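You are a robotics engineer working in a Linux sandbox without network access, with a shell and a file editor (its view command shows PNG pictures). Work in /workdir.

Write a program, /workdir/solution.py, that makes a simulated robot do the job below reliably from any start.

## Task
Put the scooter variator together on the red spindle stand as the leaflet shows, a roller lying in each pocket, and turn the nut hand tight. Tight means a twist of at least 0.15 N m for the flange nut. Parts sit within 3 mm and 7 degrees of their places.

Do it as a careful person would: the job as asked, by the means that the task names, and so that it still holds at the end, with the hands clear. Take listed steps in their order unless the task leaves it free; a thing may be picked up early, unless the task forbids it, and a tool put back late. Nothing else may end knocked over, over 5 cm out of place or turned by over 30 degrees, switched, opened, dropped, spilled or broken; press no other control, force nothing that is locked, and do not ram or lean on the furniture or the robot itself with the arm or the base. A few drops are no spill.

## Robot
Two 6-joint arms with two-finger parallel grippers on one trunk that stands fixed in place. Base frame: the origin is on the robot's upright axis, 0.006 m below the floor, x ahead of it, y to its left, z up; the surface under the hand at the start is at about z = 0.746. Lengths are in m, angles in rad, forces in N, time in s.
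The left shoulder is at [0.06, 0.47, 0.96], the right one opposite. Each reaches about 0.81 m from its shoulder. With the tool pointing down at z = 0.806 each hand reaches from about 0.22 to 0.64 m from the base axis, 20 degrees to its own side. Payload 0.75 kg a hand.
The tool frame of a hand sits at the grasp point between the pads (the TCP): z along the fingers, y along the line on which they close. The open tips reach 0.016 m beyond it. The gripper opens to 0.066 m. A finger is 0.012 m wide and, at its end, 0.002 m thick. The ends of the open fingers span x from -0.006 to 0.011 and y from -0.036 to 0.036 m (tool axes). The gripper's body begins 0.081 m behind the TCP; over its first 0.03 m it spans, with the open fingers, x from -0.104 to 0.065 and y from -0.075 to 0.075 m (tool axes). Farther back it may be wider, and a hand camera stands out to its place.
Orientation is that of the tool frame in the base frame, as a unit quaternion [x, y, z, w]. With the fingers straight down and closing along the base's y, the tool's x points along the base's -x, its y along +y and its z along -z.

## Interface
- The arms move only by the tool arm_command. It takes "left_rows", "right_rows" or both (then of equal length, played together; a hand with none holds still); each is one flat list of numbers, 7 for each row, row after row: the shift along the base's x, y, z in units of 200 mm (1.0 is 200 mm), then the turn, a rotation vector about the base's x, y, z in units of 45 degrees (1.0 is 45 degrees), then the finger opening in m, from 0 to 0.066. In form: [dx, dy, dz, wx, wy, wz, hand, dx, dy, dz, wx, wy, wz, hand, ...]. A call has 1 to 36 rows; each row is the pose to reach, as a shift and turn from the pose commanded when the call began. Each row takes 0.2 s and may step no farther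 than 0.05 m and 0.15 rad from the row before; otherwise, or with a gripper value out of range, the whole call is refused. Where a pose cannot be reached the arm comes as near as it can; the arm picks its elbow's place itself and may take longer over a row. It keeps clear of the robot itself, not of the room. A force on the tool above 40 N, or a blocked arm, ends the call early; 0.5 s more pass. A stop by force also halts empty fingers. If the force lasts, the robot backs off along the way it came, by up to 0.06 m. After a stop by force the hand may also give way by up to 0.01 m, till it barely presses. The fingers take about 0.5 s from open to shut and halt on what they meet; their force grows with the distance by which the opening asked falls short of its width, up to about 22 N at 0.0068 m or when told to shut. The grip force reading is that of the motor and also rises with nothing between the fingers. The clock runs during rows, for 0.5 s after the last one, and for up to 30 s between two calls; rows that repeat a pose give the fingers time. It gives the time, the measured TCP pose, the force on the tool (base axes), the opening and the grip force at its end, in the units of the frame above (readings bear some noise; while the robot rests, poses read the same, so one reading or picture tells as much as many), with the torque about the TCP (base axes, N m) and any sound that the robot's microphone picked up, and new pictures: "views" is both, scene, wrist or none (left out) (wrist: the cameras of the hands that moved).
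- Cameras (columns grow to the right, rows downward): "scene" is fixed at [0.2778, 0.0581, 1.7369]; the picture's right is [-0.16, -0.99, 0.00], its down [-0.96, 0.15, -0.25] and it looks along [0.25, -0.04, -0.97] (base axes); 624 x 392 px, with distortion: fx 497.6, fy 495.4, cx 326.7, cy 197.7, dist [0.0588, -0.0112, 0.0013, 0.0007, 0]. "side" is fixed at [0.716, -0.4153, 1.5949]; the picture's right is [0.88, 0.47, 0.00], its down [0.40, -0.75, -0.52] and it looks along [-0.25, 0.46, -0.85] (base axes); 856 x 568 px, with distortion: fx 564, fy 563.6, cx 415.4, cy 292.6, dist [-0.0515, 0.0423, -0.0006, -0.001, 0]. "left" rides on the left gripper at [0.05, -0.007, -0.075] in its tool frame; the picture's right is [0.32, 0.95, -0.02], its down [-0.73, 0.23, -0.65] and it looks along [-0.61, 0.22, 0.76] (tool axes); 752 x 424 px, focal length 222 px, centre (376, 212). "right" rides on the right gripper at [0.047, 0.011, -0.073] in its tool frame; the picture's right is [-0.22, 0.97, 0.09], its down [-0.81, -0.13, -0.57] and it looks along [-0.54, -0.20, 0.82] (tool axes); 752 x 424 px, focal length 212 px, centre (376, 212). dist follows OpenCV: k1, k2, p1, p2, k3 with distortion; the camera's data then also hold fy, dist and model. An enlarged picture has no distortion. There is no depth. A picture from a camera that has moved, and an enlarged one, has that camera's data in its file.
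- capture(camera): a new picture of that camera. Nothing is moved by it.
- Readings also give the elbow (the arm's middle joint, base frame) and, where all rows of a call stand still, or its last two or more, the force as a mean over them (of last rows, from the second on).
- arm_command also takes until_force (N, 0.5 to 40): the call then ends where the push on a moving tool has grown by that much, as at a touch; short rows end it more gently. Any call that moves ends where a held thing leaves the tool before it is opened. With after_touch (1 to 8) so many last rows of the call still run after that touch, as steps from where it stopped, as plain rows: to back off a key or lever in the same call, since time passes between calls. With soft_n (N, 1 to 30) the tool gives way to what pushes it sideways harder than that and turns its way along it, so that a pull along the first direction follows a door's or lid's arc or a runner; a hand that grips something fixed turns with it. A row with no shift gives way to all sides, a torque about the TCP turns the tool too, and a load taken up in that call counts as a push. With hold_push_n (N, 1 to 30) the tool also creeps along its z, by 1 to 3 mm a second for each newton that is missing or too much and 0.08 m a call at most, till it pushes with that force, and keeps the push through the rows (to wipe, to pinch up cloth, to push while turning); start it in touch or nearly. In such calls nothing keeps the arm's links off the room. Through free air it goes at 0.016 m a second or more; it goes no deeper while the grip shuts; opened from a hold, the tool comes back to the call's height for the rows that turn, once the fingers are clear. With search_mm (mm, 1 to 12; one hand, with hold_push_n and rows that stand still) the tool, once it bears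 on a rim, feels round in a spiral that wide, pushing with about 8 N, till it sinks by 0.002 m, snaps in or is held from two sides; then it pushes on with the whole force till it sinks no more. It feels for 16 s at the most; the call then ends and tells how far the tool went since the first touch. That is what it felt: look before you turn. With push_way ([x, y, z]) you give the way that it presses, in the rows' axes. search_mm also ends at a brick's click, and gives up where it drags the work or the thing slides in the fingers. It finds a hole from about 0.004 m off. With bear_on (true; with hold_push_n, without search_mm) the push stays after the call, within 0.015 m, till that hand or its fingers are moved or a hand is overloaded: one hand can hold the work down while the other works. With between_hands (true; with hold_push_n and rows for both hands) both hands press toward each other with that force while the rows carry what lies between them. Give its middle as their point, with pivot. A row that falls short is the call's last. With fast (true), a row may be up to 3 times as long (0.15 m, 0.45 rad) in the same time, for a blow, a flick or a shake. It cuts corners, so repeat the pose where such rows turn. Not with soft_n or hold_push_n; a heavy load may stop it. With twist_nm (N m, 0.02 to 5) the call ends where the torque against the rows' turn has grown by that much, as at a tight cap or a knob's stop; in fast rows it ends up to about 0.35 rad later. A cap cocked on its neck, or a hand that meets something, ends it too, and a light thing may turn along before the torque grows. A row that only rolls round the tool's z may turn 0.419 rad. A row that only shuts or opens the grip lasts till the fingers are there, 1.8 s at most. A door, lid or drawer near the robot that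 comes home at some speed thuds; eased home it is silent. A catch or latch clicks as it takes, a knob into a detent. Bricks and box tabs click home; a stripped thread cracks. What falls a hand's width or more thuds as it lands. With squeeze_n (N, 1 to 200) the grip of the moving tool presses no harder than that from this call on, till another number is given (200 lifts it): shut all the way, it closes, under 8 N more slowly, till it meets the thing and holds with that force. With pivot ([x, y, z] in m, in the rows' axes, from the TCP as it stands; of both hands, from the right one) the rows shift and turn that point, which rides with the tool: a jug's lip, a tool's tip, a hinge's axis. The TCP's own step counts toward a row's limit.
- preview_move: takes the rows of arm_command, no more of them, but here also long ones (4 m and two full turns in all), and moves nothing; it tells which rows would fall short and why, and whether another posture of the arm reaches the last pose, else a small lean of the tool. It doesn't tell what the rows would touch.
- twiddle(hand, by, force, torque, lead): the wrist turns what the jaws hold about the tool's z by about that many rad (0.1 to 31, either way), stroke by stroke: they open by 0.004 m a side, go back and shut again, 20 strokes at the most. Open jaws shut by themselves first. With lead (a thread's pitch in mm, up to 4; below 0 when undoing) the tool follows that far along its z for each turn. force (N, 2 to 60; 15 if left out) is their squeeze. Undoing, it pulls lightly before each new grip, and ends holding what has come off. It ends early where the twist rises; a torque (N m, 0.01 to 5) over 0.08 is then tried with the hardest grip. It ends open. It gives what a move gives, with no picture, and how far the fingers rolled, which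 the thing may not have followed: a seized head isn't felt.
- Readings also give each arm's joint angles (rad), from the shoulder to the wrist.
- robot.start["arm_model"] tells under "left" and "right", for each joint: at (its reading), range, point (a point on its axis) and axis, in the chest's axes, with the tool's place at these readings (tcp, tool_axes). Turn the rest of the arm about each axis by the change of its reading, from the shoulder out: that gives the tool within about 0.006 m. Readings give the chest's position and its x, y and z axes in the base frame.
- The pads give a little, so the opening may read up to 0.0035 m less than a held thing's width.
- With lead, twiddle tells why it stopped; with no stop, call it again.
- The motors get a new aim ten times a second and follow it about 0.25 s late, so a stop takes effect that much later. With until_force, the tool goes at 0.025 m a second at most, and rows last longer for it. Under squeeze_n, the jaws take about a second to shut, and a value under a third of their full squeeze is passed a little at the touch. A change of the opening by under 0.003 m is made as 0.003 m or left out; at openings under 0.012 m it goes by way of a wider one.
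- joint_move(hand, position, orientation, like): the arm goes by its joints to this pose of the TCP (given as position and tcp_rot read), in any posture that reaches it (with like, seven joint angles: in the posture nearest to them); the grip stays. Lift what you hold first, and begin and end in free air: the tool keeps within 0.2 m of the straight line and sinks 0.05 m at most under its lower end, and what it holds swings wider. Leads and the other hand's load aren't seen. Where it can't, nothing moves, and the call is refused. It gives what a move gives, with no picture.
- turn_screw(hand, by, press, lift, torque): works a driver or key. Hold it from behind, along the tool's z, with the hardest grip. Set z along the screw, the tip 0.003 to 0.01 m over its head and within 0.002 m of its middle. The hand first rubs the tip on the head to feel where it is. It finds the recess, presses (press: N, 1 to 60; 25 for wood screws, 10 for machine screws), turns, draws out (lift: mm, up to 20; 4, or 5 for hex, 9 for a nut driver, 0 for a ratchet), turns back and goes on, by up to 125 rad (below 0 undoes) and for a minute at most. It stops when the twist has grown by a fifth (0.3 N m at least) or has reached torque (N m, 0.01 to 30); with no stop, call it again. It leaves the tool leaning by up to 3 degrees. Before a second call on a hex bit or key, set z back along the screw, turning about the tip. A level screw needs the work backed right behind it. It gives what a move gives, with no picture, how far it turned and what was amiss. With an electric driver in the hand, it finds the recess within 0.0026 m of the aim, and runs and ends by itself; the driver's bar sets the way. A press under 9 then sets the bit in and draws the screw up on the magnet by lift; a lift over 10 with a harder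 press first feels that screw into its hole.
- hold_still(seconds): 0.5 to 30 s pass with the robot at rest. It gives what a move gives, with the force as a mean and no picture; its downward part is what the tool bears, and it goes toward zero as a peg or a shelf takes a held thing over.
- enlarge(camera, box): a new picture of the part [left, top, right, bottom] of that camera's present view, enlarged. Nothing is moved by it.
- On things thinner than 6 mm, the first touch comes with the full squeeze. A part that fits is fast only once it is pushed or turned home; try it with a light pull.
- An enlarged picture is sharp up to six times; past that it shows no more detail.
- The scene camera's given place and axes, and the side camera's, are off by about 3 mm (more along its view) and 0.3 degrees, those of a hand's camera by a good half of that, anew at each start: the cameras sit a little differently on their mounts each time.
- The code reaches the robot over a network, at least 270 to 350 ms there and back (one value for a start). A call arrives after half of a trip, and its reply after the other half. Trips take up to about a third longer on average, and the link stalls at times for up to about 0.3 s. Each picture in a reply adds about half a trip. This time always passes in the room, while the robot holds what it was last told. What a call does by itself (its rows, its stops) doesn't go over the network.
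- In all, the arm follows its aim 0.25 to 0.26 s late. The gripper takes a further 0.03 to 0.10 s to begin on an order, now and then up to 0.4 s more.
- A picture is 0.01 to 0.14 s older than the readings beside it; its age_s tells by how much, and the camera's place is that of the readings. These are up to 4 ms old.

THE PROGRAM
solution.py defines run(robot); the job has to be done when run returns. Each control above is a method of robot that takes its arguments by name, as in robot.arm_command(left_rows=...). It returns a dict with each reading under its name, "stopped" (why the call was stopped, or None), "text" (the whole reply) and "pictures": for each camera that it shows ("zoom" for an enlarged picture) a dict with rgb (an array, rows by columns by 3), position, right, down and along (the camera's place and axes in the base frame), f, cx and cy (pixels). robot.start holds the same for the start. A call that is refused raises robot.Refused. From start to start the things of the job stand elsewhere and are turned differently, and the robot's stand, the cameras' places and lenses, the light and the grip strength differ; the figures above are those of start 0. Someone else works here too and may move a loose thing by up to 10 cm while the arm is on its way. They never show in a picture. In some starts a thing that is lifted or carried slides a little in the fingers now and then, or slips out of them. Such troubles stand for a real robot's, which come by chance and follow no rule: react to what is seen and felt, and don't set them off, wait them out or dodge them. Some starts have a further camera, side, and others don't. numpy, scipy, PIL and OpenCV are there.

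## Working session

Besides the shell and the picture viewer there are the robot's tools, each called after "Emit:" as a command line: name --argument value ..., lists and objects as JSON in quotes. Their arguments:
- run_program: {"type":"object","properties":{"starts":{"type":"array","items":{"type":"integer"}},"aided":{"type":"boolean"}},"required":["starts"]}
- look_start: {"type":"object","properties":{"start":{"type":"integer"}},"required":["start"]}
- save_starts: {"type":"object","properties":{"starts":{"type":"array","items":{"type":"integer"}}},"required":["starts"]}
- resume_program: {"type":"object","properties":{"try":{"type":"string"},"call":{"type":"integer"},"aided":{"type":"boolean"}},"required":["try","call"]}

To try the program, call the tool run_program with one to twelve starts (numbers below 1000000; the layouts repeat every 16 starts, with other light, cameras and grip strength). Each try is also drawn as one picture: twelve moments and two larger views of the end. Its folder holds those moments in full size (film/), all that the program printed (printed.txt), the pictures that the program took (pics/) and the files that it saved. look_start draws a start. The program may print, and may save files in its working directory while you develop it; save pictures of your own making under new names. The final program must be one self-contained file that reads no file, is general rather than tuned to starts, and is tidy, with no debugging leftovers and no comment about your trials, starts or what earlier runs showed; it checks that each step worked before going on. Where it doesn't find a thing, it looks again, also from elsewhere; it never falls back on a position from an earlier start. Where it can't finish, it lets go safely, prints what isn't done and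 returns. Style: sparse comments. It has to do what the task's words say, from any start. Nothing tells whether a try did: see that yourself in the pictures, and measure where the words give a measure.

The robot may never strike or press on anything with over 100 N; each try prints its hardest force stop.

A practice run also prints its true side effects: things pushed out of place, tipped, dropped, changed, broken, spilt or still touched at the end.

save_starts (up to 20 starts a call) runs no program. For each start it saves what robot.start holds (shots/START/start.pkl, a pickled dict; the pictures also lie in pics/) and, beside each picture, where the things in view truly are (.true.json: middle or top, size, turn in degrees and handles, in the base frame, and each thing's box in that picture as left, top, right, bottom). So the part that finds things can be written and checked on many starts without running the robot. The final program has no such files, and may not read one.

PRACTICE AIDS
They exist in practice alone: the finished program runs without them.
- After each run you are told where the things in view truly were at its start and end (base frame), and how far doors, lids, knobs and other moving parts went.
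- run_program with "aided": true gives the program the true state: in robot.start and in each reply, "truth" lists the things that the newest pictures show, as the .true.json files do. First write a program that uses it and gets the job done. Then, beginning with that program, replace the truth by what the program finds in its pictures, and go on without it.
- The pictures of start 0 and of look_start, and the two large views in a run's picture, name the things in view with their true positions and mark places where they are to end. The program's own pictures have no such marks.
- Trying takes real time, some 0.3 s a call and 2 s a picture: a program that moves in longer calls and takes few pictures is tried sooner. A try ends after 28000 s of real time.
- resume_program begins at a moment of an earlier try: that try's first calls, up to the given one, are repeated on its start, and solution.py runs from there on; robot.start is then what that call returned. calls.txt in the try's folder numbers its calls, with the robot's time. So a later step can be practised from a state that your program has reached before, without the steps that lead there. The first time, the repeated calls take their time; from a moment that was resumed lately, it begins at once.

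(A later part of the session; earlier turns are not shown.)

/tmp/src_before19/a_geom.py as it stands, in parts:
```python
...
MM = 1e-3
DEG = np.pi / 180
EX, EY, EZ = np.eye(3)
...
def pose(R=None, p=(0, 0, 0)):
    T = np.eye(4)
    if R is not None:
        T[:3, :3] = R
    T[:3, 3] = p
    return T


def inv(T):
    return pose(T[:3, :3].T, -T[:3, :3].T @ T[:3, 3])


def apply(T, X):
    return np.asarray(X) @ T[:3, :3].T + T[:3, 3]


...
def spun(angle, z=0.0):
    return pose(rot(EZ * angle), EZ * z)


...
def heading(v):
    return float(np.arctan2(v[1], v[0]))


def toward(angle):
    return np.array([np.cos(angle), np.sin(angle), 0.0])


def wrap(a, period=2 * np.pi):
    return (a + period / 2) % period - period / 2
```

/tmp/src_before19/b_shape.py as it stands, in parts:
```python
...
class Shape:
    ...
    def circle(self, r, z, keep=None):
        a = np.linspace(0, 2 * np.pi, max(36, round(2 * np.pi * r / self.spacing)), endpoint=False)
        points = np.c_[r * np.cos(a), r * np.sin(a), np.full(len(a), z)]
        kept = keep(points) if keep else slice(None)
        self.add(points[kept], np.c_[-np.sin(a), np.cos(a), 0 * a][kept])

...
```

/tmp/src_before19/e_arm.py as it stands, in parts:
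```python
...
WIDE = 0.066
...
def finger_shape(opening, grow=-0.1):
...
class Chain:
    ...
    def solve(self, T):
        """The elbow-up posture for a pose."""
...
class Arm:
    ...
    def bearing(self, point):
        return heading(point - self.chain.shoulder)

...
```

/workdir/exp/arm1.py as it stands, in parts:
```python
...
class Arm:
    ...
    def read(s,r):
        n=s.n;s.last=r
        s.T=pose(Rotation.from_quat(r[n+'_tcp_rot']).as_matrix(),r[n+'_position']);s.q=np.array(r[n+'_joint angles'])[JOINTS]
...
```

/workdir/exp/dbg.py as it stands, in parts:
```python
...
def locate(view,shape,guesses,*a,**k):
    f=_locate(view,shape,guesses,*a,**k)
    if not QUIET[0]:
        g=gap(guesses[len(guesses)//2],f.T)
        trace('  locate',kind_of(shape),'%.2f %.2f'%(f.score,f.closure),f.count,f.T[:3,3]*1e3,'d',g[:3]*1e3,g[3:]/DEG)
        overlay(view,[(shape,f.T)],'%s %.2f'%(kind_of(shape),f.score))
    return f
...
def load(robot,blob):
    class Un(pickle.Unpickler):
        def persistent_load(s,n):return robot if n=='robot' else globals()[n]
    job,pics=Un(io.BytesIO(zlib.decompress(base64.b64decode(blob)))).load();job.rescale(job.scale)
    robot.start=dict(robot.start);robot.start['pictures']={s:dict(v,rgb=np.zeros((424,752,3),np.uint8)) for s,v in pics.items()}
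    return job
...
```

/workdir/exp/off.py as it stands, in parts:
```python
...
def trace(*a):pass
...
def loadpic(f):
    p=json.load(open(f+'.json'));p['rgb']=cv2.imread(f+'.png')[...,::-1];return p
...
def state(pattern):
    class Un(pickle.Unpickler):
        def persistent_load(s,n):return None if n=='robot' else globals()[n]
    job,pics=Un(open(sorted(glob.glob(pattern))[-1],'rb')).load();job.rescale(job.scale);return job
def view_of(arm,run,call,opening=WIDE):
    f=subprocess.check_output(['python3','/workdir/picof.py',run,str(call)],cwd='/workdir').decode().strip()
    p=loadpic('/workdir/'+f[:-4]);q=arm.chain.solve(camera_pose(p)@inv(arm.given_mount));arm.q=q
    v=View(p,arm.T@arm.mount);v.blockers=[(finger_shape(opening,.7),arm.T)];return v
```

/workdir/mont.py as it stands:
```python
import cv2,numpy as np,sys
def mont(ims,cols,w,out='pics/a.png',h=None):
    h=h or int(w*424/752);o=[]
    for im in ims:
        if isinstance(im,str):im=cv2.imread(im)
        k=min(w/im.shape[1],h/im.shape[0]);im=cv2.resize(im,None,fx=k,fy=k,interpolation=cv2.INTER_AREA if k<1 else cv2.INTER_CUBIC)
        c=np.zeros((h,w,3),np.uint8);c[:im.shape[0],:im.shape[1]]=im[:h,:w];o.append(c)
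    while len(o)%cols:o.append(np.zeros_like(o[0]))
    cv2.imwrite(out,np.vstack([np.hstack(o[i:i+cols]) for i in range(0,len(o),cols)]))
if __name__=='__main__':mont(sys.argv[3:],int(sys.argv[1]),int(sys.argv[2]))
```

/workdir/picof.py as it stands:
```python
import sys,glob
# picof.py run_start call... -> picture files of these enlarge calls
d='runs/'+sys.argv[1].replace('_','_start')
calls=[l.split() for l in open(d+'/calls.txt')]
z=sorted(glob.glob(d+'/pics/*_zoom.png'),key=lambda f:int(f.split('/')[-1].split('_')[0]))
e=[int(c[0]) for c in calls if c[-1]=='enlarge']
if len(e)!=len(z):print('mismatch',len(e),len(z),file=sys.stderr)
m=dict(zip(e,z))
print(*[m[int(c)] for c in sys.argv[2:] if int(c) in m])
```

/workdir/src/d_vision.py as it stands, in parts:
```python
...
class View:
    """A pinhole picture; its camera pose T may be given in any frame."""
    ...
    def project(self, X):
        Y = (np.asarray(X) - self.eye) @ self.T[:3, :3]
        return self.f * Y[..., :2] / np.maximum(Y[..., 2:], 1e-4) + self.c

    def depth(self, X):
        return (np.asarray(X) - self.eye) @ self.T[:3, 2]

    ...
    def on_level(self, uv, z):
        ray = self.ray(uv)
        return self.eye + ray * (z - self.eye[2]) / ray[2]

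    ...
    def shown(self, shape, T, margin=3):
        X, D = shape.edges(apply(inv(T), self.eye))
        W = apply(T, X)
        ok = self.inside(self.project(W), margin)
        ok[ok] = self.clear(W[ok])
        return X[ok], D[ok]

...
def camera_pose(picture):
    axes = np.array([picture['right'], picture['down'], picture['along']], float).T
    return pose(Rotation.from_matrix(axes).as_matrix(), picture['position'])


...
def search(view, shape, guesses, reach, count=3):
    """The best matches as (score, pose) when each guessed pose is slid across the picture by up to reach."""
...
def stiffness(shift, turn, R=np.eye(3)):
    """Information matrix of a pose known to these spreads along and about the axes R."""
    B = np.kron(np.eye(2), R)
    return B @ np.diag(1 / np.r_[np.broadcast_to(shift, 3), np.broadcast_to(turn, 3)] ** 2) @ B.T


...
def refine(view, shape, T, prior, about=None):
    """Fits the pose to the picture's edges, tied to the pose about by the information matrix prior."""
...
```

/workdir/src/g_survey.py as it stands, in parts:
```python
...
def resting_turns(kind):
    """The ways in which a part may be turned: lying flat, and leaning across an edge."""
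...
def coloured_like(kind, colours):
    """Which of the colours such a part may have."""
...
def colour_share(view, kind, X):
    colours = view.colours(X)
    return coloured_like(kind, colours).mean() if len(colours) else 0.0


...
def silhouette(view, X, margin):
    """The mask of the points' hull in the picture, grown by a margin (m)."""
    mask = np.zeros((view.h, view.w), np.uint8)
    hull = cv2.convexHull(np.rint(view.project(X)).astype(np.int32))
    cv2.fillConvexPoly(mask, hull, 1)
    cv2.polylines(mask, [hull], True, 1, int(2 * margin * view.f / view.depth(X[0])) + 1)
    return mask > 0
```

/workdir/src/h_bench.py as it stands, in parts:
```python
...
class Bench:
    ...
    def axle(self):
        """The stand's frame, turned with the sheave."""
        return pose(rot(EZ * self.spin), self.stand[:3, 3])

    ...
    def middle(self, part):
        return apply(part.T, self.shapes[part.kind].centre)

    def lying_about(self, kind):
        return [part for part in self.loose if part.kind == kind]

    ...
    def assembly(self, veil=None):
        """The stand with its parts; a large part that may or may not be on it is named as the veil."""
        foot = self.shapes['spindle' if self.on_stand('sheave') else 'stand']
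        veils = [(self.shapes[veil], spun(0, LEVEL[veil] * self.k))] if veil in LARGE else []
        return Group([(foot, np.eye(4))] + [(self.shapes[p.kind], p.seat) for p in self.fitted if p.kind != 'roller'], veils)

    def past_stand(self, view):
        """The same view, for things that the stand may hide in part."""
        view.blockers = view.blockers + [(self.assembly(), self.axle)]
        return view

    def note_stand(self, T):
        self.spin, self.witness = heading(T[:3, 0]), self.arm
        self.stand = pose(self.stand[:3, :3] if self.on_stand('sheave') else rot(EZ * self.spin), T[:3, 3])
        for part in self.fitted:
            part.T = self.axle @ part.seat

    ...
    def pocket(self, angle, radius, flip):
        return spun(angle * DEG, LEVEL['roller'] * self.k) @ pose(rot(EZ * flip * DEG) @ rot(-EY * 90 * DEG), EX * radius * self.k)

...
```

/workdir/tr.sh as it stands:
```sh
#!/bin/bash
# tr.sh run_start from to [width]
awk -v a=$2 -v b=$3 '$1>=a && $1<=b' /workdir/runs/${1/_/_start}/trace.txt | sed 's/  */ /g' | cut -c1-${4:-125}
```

View /workdir/pics/a.png

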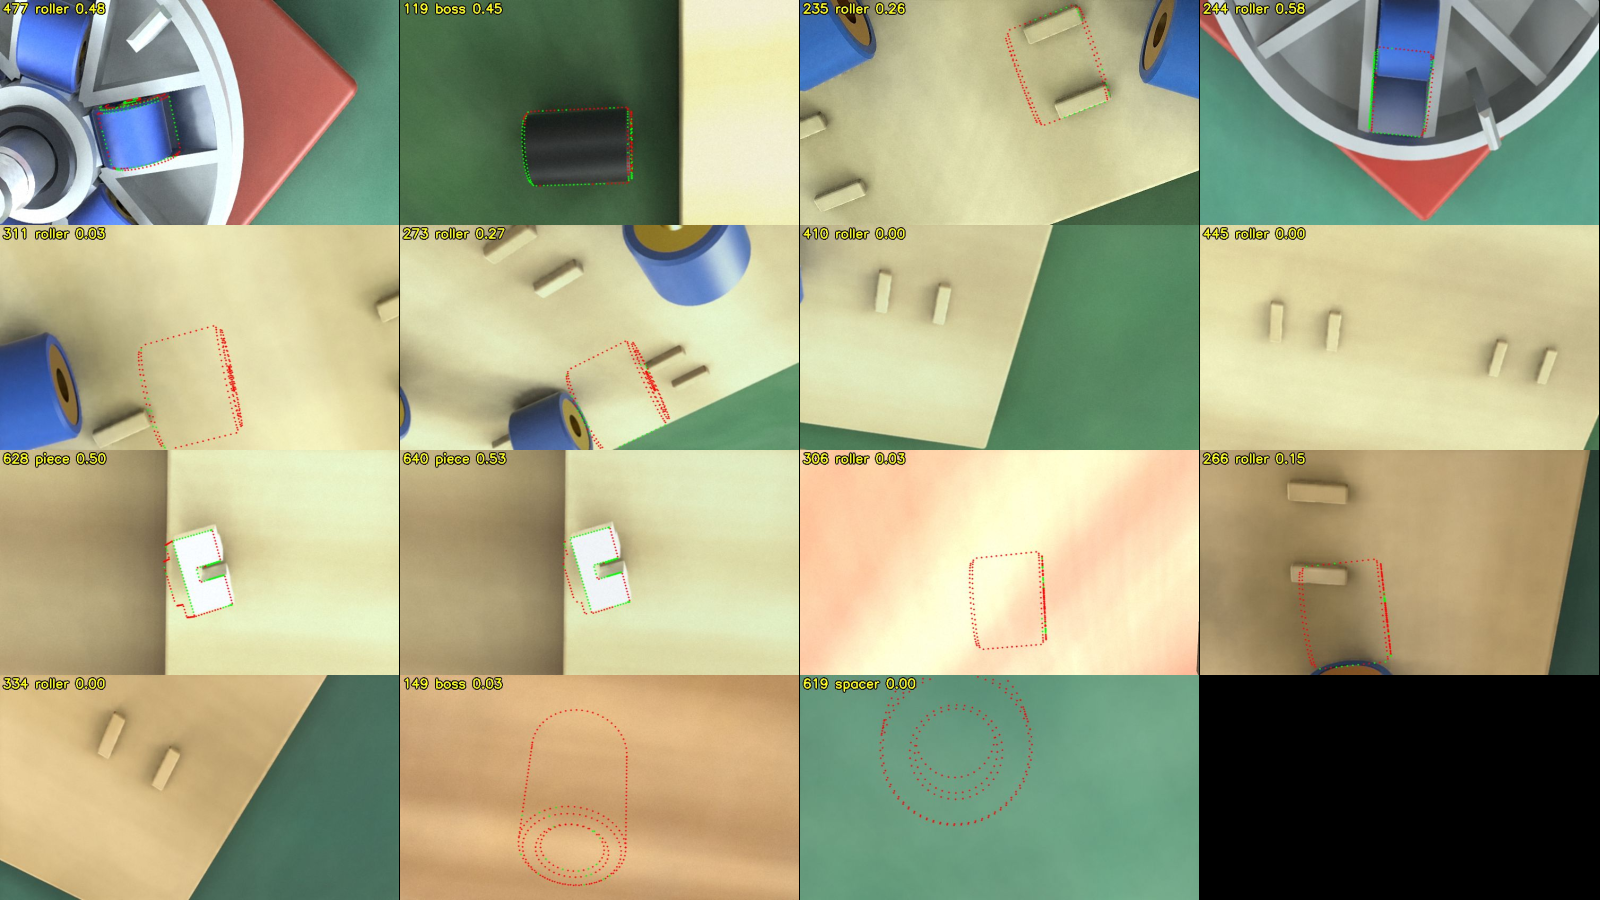

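```bash
cd /workdir && ./tr.sh 019_2 620 644 140 | grep -v 'locate group'; echo; ./tr.sh 019_116 700 760 120 | grep -v 'locate group'|head -40; python3 mont.py 3 530 $(ls runs/019_start2/o06{3,4}*.jpg | head -3) $(ls runs/019_start116/o07{2,3,4}*.jpg | head -6)
```

```text
624 locate spacer 0.00 0.00 0 [316.6 -10. 808.5] d [ 0. 0. -9.8] [0. 0. 0.]
627 seen spacer 1.494 [250.6 140.5 742.4] 0.1053 []
627 ===== spacer 1.494
630 recognise spacer 0.77 0.63 243 [250.2 141.5 737.9] 0.1319
630 cheapest spacer 0.006725
630 grasp spacer 0.08291 [ 1.1 0.5 2. -0.1 0.7 0. ] True 0
633 locate spacer 0.88 0.73 257 [250.5 141.8 737.9] d [ 0.3 0.4 -0. ] [ 0.2 0. -2.2]
633 cheapest spacer 0.009659
633 grasp spacer 0.152 [ 1.1 0.5 2. -0.1 0.7 0. ] True 0
635 > arm_command left hand out of reach, approached as far as the arm can: row 4 (row 4: the arm would meet the robot's body; short by 0.00
636 > arm_command left hand out of reach, approached as far as the arm can: row 2 (row 2: the arm would meet the robot's body; short by 0.00
643 > arm_command left hand out of reach, approached as far as the arm can: row 3 (row 3: the arm would meet the robot's body; short by 0.00
644 shut 0 25.35 18.6 [-7.3 13.3 4.4] [1.7, -2.4, 1.5]
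644 SETBACK the grip missed the spacer

700 press 12.76 [ 2.5 -3.6 26.3 2. -2.3 1.2] [8.0, -15.4, -0.7] 0.0168
701 press 20.35 [ 2.7 -3.9 33.9 0.6 -0.9 0.9] [8.4, -15.9, -0.4] 0.0168
702 press 24.85 [ 2.6 -3.4 37.9 1.9 0.6 0.7] [8.3, -15.8, -1.0] 0.0168
703 locate nut 0.78 0.69 188 [320.3 -7.5 865.2] d [ 0. -0. -0.] [-0.2 -0.1 -0. ]
703 hold change [ 0. -0. 0.] [0.1 0.2 0. ]
705 locate nut 0.72 0.62 189 [319.3 -5.2 844.9] d [0. 0. 0.] [0.3 0. 0.1]
705 hold change [-0. -0. -0.] [-0. -0.3 -0.1]
718 entry 13.3 [ 2.2 -3.7 16. -7.8 -3.7 -2.3] [5.9, -12.3, -0.1]
719 press 16.69 [ 2.3 -3.9 32.9 -9.3 -5.1 -2.6] [8.8, -14.9, -0.5] 0.0168
720 press 26.89 [ 2.3 -3.7 44.2 -6.5 -5. -3.2] [8.3, -15.6, -1.0] 0.0168
721 press 35.17 [ 2.2 -4.2 52.7 -6.4 -4.9 4.8] [8.9, -15.8, 0.7] 0.0168
722 locate nut 0.75 0.65 189 [320.1 -7.7 879.7] d [-0. 0. -0.] [-0. -0.1 -0. ]
722 hold change [-0. 0. 0.] [0.1 0. 0. ]
724 locate nut 0.74 0.65 189 [319.8 -6.4 853.3] d [ 0. -0. 0.] [-0.1 0. 0. ]
724 hold change [ 0. -0. -0.] [-0. 0.1 -0. ]
737 entry 13.3 [ 2.2 -5.2 16.5 -5. -3. 3. ] [5.6, -9.8, 0.2]
738 press 17.23 [ 2. -4.6 35.2 -12. -4.5 2.7] [8.4, -15.5, -1.0] 0.0168
739 press 29.25 [ 1.6 -3.7 46.6 -12.1 -4.5 2.2] [8.2, -15.8, -0.3] 0.0168
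740 press 37.64 [ 2.6 -4.4 56.5 -9.2 -7.2 1.6] [4.0, -7.1, 1.2] 0.0168
741 locate nut 0.73 0.62 189 [320.7 -9.3 884.2] d [-0. 0. -0.] [0. 0. 0.1]
741 hold change [-0. 0. 0.] [-0. -0. -0.1]
743 locate nut 0.72 0.61 189 [319.6 -7. 853.1] d [ 0. -0. 0.] [ 0.1 -0.1 0.1]
743 hold change [ 0. -0. -0.] [ 0.1 -0.1 -0.1]
756 entry 13.3 [ 2. -2.6 15.2 -3.2 -0.9 -0. ] [2.3, -4.9, 1.0]
757 press 15.9 [ 2.4 -3.9 34.7 -10.2 -5.1 -0.4] [7.7, -14.4, -1.8] 0.0168
758 press 28.71 [ 2.4 -4. 46.5 -10.3 -5.1 -1. ] [9.1, -15.7, -0.4] 0.0168
759 press 37.5 [ 2.4 -4.3 55.2 -11.7 -6.5 -1.4] [9.1, -16.1, -0.5] 0.0168
760 locate nut 0.74 0.64 189 [320. -7.4 883. ] d [-0. 0. -0.] [-0.1 0. 0. ]
760 hold change [-0. 0. 0.] [-0. 0.1 -0. ]
760 SETBACK the nut does not go inls: cannot access 'runs/019_start2/o064*.jpg': No such file or directory
ls: cannot access 'runs/019_start116/o073*.jpg': No such file or directory
```

View /workdir/pics/a.png

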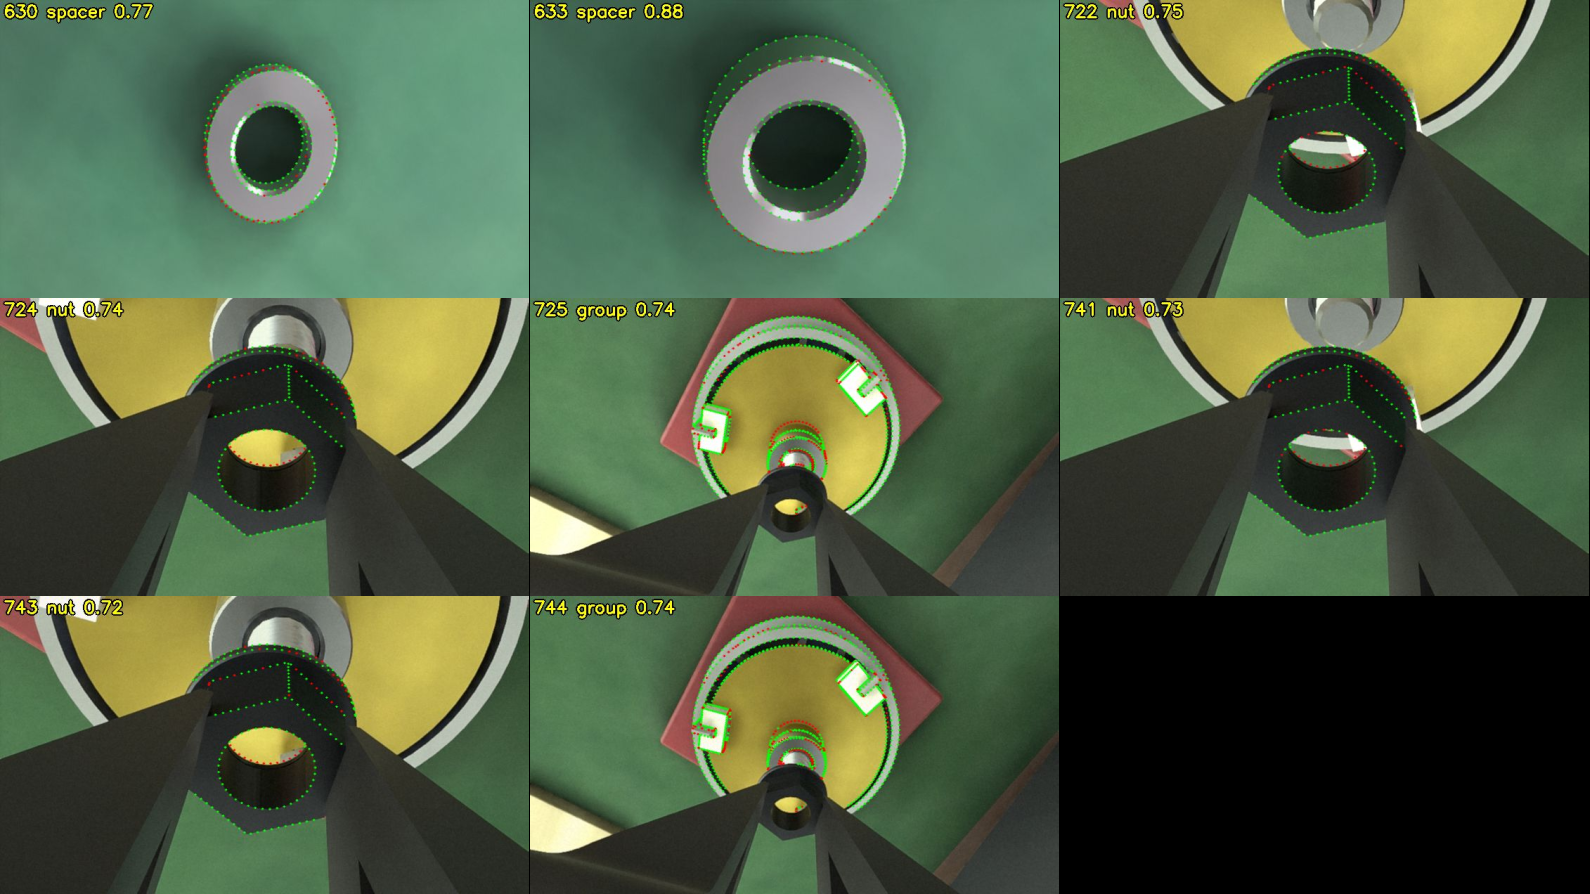

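```bash
cd /workdir && cat > exp/t4.py <<'E'
exec(open('/workdir/exp/off.py').read())
np.set_printoptions(precision=0)
for s in (116,117,120,112,125):
    for f in sorted(glob.glob('runs/019_start%d/state_*'%s))[2::(2 if s!=125 else 6)]:
        j=state(f);print(s,f.split('state_')[1],*[a.trim*1e3 for a in j.arms])
E
export OMP_NUM_THREADS=1 OPENBLAS_NUM_THREADS=1; python3 exp/t4.py; grep -h ' > ' runs/019_start*/trace.txt | sed -e 's/[0-9.]\+/N/g' | cut -c1-200 | sort | uniq -c | sort -rn | head -20; grep -m2 'would meet' runs/019_start2/trace.txt
```

```text
116 0226_2.pkl [ -1.   3. -11.   0.   4.  -0.] [ 2.  7. -2. -1.  2.  1.]
116 0301_4.pkl [ 1.  6. -8. -0.  3.  1.] [-1.  3. -7.  1.  3. -1.]
116 0356_6.pkl [ 1.  6. -8. -0.  3.  1.] [ 0.  2. -7.  1.  3. -2.]
116 0410_8.pkl [ 1.  6. -8. -0.  3.  1.] [ 1.  1. -5. -1.  3.  1.]
116 0495_10.pkl [ 3.  5. -4. -3.  2. -0.] [ 1.  3. -7.  1.  6. -1.]
116 0577_12.pkl [ 3.  5. -4. -3.  2. -0.] [ 1.  2. -8.  1.  4. -2.]
116 1264_end.pkl [  7.  16.  15.  -2. -23.   8.] [ 0.  5. -6.  1.  2. -3.]
117 0208_2.pkl [-1. -5. -1.  0. -0. -1.] [-2.  6. -1.  2.  2. -1.]
117 0305_4.pkl [-3. -2. -1.  1.  0. -4.] [ 2. 14.  3. -1.  3.  2.]
117 0387_6.pkl [-3. -2. -1.  1.  0. -4.] [  5.  11.   7. -16.  -1.  12.]
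117 0995_end.pkl [-3. -2. -1.  1.  0. -4.] [ 6.  5. 12. -7. -8.  6.]
120 0219_2.pkl [ 1. -4. -0.  2. -2.  0.] [ 1.  6. -0.  1.  3. -1.]
120 0349_4.pkl [-0. -2.  1.  2. -1. -0.] [ 3. 16.  7.  5.  1. -3.]
120 0439_6.pkl [-0. -2.  1.  2. -1. -0.] [  9.  -9.  30. -20. -28.  15.]
120 1264_end.pkl [-0. -2.  1.  2. -1. -0.] [ 21.  22.  -2.   3. -24.  15.]
112 0234_2.pkl [ 1. -8.  7.  1. -6. -1.] [-1.  1.  5.  2. -3. -0.]
112 0294_4.pkl [-0. -5.  6.  1. -4. -1.] [ 0.  1. -4.  2.  1. -0.]
112 0411_6.pkl [-0. -5.  6.  1. -4. -1.] [ -3.   0.  23.  21. -20. -11.]
112 0597_8.pkl [-0. -5.  6.  1. -4. -1.] [  6.   4.  16. -11.  -8.   9.]
125 0227_2.pkl [-0. -4. -3.  1.  2. -0.] [ 3.  2.  3.  0. -0.  3.]
125 0409_8.pkl [-1. -1. -3.  1.  1. -3.] [-0.  1. -6.  1.  4.  0.]
125 0752_end.pkl [ -8.   0.  16.   8. -16. -12.] [ 0.  5. -6. -0.  5. -0.]
      6 N    > arm_command left hand out of reach, approached as far as the arm can: row N (row N: the arm would meet the robot's body; short by N m and N rad)
      5 N    > arm_command stopped in row N (right hand): the held thing left the tool; the commanded pose is now the measured one
      5 N    > arm_command stopped in row N (left hand): the torque grew by the amount asked; the commanded pose is now the measured one
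      2 N    > arm_command heard: thud
      1 N    > arm_command stopped in row N (left hand): the held thing left the tool; the commanded pose is now the measured one
      1 N    > arm_command heard: thud | stopped in row N (right hand): the held thing left the tool; the commanded pose is now the measured one
635    > arm_command left hand out of reach, approached as far as the arm can: row 4 (row 4: the arm would meet the robot's body; short by 0.006 m and 0.0 rad)
636    > arm_command left hand out of reach, approached as far as the arm can: row 2 (row 2: the arm would meet the robot's body; short by 0.004 m and 0.0 rad)
```

```bash
cd /workdir && ./tr.sh 019_113 386 392 110; ./tr.sh 019_117 239 242 110;  ./tr.sh 019_122 600 607 110; ./tr.sh 019_112 715 730 120; python3 mont.py 3 530 $(python3 picof.py 019_113 389 390 391 | cut -d' ' -f1) $(python3 picof.py 019_117 239 240 241| cut -d' ' -f1) $(python3 picof.py 019_112 471 472 473| cut -d' ' -f1) $(ls runs/019_start122/o0607*.jpg | tail -1) $(ls runs/019_start112/o0730*.jpg runs/019_start112/o0828*.jpg)
```

```text
386 press 0 [-0.7 0. 0.2 -5.1 0.9 0.4] [-3.4, -3.9, 2.3] 0.0127
391 locate group 0.86 0.85 958 [318.7 -1.7 734.3] d [-0.9 0.5 -0.3] [ 0.1 0.3 -0.5]
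391 pocket 30 1
391 pocket 90 1
391 pocket 150 1
391 pocket 210 0
391 pocket 270 0
391 pocket 330 1
391 stray 213 [290.7 20.3 786.6]
392 recognise roller 0.48 0.14 149 [288.7 23.3 777.9] 89.98
392 recognise roller 0.37 0.01 212 [288.1 20.3 788.1] 90.01
392 SETBACK the roller does not sit in its place
241 locate group 0.82 0.80 982 [310.6 -8.7 741.7] d [ 0.6 0.5 -0.2] [-0.1 -0.1 5.1]
241 pocket 30 0
241 pocket 90 0
241 pocket 150 0
241 pocket 210 0
241 pocket 270 0
241 pocket 330 0.9905
241 stray 146 [345.8 19.3 794.5]
242 recognise roller 0.57 0.26 202 [339.9 14. 801.1] 90.45
242 recognise roller 0.58 0.26 204 [339.6 13.7 802. ] 90.48
242 ===== roller 1.2
600 press -3 [ 0.6 -0.7 1.9 -3. -1.2 0.8] [0.7, -0.4, 9.9] 0.0238
601 press -6 [ 1.1 -0.9 1.4 -6.7 -3.6 0.8] [0.6, -1.2, 16.0] 0.0238
606 locate group 0.71 0.67 1213 [306.3 -11.9 740.2] d [ 0.4 -0.3 0.1] [-0.2 -0.1 0.1]
606 locate spacer 0.77 0.73 221 [306.2 -11.2 813.7] d [-0.1 0.7 -7.4] [ 6.5 3.6 -0. ]
607 locate spacer 0.78 0.64 220 [306.2 -11.3 813.3] d [-0.1 0.6 1.9] [ 7.1 4. -0.2]
607 RESULT spacer 0.7831 0.6357 [-0.1 0.6 1.9] 8.126 0.1795
607 SETBACK the spacer does not sit in its place
725 seen plate 1.49 [655.8 273.5 763.5] 9.933 []
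725 ===== plate 1.49
727 locate group 0.86 0.84 1023 [315.3 3.5 744.6] d [-0.6 -0.6 -0.4] [ 0.2 -0.3 0. ]
730 recognise plate 0.00 0.00 0 [658.5 273.3 750.4] 0
730 SETBACK the plate is not where it was
```

View /workdir/pics/a.png

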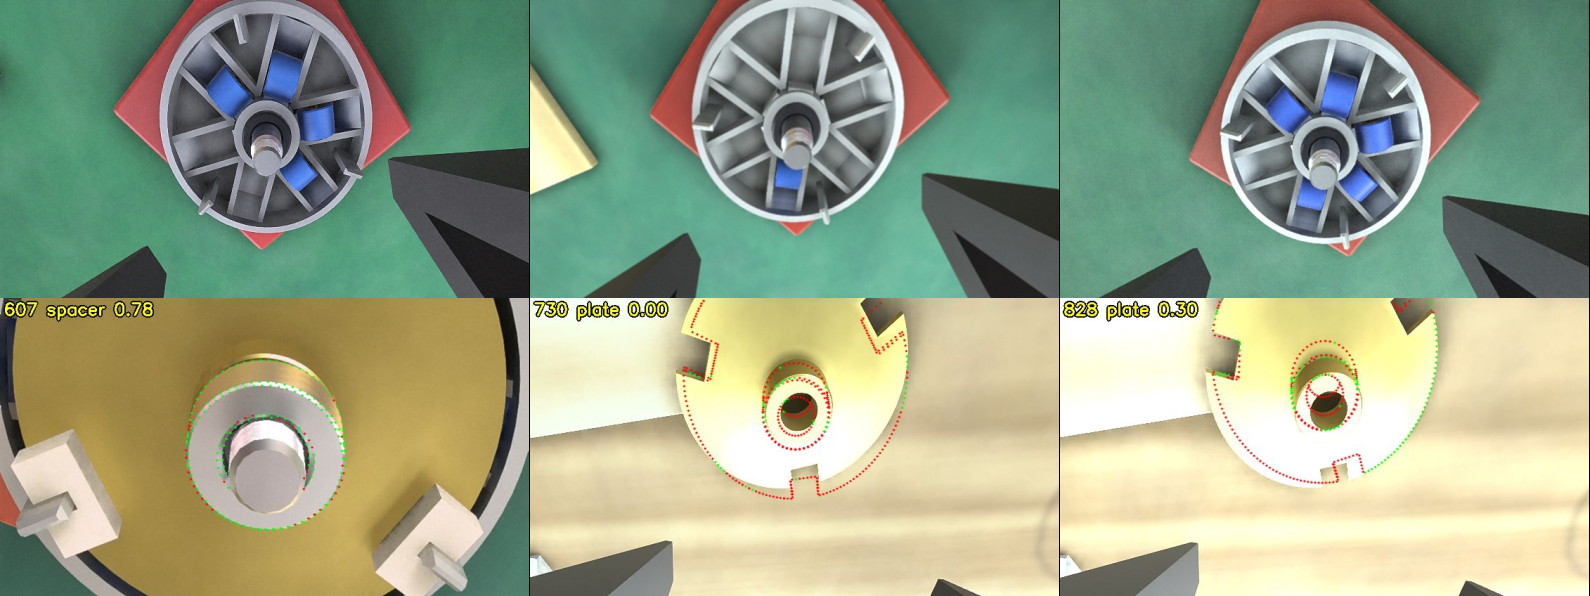

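```bash
cd /workdir && ./tr.sh 019_113 340 386 100 | grep -E '=====|stray|recog'; cat > exp/t5.py <<'E'
exec(open('/workdir/exp/off.py').read())
job=state('runs/019_start119/state_*_11.pkl');arm=job.arms[1];sh=job.shapes['piece']
part=job.lying_about('piece')[0];print(part.T[:3,3]*1e3,job.table,job.scale)
ims=[]
for c in (628,640):
    v=view_of(arm,'019_119',c);ce=job.middle(part)
    flat,_=resting_turns('piece')
    def resting(R):
        height = -((sh.points - sh.centre) @ R[2]).min()
        return pose(R, v.on_level(v.project(ce), job.table + 0.006 + height) - R @ sh.centre)
    for sc,T in search(v,sh,list(map(resting,flat)),.014,2)[:6]:
        f=refine(v,sh,T,stiffness(.006,[.3*DEG,.3*DEG,10*DEG]));print('%.2f'%sc,T[2,:3],round(heading(T[:3,0])/DEG),'->%.2f %.2f %.0f'%(f.score,f.closure,f.support),f.T[:3,3]*1e3)
    f=locate(v,sh,[part.T],.014,stiffness(.006,[.3*DEG,.3*DEG,10*DEG]));print('track %.2f %.2f %.0f'%(f.score,f.closure,f.support),f.T[:3,3]*1e3)
    im=np.ascontiguousarray(v.rgb[...,::-1]);u=v.project(ce).astype(int)
    ims.append(im[u[1]-150:u[1]+150,u[0]-150:u[0]+150].copy())
    X,D=v.shown(sh,f.T)
    for p in v.project(apply(f.T,X)):cv2.circle(im,tuple(np.rint(p).astype(int).tolist()),1,(0,0,255),-1)
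    ims.append(im[u[1]-150:u[1]+150,u[0]-150:u[0]+150])
cv2.imwrite('pics/a.png',np.hstack(ims))
E
export OMP_NUM_THREADS=1 OPENBLAS_NUM_THREADS=1; python3 exp/t5.py
```

```text
363 stray 243 [354.9 13.9 786.6]
364 recognise roller 0.62 0.04 182 [349.9 13. 786.9] 90.36
364 recognise roller 0.59 0.08 207 [347.2 11.6 793.2] 90.51
364 stray 163 [360.2 17.8 786.6]
365 recognise roller 0.51 0.26 203 [353.1 14.5 792.9] 90.42
365 recognise roller 0.51 0.06 197 [352.3 14.2 788.8] 90.48
365 ===== roller 1.2
367 recognise roller 0.82 0.07 161 [340.2 8. 786.5] 90.01
[ 513.75 -208.59  748.75] 0.7381880785309425 0.9638675554702788
0.51 [0. 1. 0.] 108 ->0.42 0.02 52 [ 508.   -209.8   756.04]
0.50 [0. 1. 0.] 96 ->0.17 0.01 -63 [ 498.09 -224.95  745.14]
0.48 [0. 1. 0.] 96 ->0.15 0.01 -68 [ 498.35 -224.91  745.65]
0.47 [ 0.  0. -1.] 108 ->0.46 0.31 87 [ 516.61 -206.82  761.45]
0.47 [0. 1. 0.] 108 ->0.48 0.13 87 [ 504.46 -211.07  759.39]
0.46 [ 0. -1.  0.] 108 ->0.43 0.11 68 [ 518.9  -205.03  761.22]
track 0.80 0.33 282 [ 514.07 -207.47  748.77]
0.52 [0. 1. 0.] 108 ->0.41 0.10 51 [ 508.47 -209.49  753.79]
0.48 [0. 1. 0.] 96 ->0.10 0.00 -94 [ 519.84 -221.82  758.99]
0.48 [0. 1. 0.] 96 ->0.11 0.00 -91 [ 521.11 -221.5   760.03]
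0.46 [ 0. -1.  0.] -72 ->0.43 0.10 59 [ 509.27 -210.5   752.13]
0.46 [ 0.  0. -1.] 108 ->0.45 0.31 80 [ 516.18 -206.67  762.38]
0.46 [0. 1. 0.] 108 ->0.47 0.14 80 [ 504.25 -210.85  759.61]
track 0.78 0.31 272 [ 513.89 -207.32  748.95]
```

View /workdir/pics/a.png

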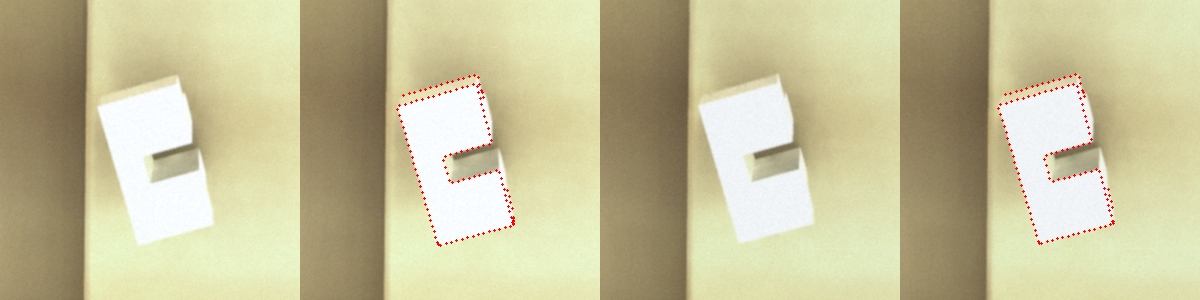

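```bash
cd /workdir && cat >> exp/off.py <<'E'
import re
_M={}
def picfile(d,call):
    if d not in _M:
        z=sorted(glob.glob(d+'/pics/*_zoom.png'),key=lambda f:int(f.split('/')[-1].split('_')[0]))
        _M[d]=dict(zip([int(l.split()[0]) for l in open(d+'/calls.txt') if l.split()[-1]=='enlarge'],z))
    return _M[d][call]
def at(d,call,opening=WIDE):
    fs=sorted(glob.glob(d+'/state_*'));f=([f for f in fs if int(f.split('state_')[1][:4])<=call] or fs[:1])[-1];job=state(f)
    p=loadpic(picfile(d,call)[:-4]);C=camera_pose(p)
    j0={s:json.load(open(d+'/pics/000_%s.json'%s)) for s in('left','right')}
    side=p.get('camera') or p.get('of')
    def odd(a):
        T=C@inv(a.given_mount);return abs(wrap(heading(-T[:3,0])-a.bearing(T[:3,3])))
    arm=next(a for a in job.arms if a.side==side) if side in('left','right') else min(job.arms,key=odd)
    arm.q=arm.chain.solve(C@inv(arm.given_mount));v=View(p,arm.T@arm.mount);v.blockers=[(finger_shape(opening,.7),arm.T)]
    return job,arm,v
def vec(s):return np.array(s.split(),float)
E
cat runs/019_start14/pics/$(ls runs/019_start14/pics | grep zoom.json | head -1); cat > exp/t6.py <<'E'
exec(open('/workdir/exp/off.py').read())
for d in sorted(glob.glob('runs/019_start*')):
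    L=open(d+'/trace.txt').read();out=[]
    for c in sorted({int(c) for c in re.findall(r'(?m)^(\d+) pocket',L)})[:7]:
        job,arm,v=at(d,c);m=job.assembly()
        job.note_stand(locate(v,m,[job.axle@spun(a*DEG) for a in(-6,0,6)],.016,stiffness(.004,[.005,.005,.08]),3).T);job.past_stand(v)
        col=cv2.blur(v.rgb,(3,3)).astype(float);blue=coloured_like('roller',col.reshape(-1,3)).reshape(v.h,v.w)
        back=np.array([9*toward(a*DEG)+z*EZ for a in range(-50,51,10) for z in range(-5,6)])*job.k
        free=silhouette(v,apply(job.axle,job.shapes['sheave'].points+EZ*.025),0);inn=free.copy()
        for a in range(30,360,60):
            s=job.pocket(a,25.6,90)
            if colour_share(v,'roller',apply(job.axle@s,back))>.6:free&=~silhouette(v,apply(job.axle@s,job.shapes['roller'].points),1.5*MM)
        B=(col[...,2]-col[...,0])*blue*inn
        if not B.any():continue
        px=(MM*v.f/v.depth(job.axle[:3,3]+EZ*.05))**2;top=np.percentile(B[B>0],75)
        out.append('%d:'%top+'/'.join('%d'%(cv2.connectedComponentsWithStats(((B>t*top)&free).astype(np.uint8))[2][1:,4].max(initial=0)/px) for t in(0,.4,.55)))
    print(d[14:],*out,flush=True)
E
export OMP_NUM_THREADS=1 OPENBLAS_NUM_THREADS=1; python3 exp/t6.py
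```

```text
{"position": [0.1716, 0.3708, 1.0711], "right": [0.8382, 0.5422, 0.0583], "down": [0.3907, -0.6717, 0.6294], "along": [0.3805, -0.5048, -0.7748], "f": 609.3, "cx": 390.1, "cy": 228.7, "age_s": 0.094}112 147:4/0/0 155:0/0/0 154:0/0/0 153:14/0/0 152:15/0/0 149:42/0/0 152:44/0/0
113 142:0/0/0 146:0/0/0 144:18/0/0 140:27/0/0 139:24/0/0 129:17/0/0 144:37/0/0
116 124:0/0/0 111:0/0/0 112:0/0/0 116:1/0/0 111:0/0/0 118:0/0/0
117 144:16/0/0 150:9/0/0 146:6/0/0 144:14/0/0 146:26/0/0 142:27/0/0 152:29/2/0
118
119 102:5/2/0 107:6/4/0 107:8/6/2 104:4/2/0 102:7/6/2 113:8/5/1 106:8/4/0
120 151:2/0/0 147:0/0/0 150:1/0/0 149:0/0/0 148:3/0/0 156:1/0/0 153:1/0/0
122 102:0/0/0 109:2/0/0 114:2/0/0 107:0/0/0 115:0/0/0 110:0/0/0 110:0/0/0
125 133:0/0/0 130:0/0/0 135:0/0/0 133:0/0/0 132:0/0/0 130:0/0/0
14 140:0/0/0 136:0/0/0 132:4/0/0 127:0/0/0 131:3/1/0 133:5/2/0
15 131:0/0/0 149:0/0/0 142:0/0/0 137:0/0/0 146:0/0/0 133:0/0/0
2 139:0/0/0 137:0/0/0 128:0/0/0 130:1/0/0 133:1/0/0 123:0/0/0
```

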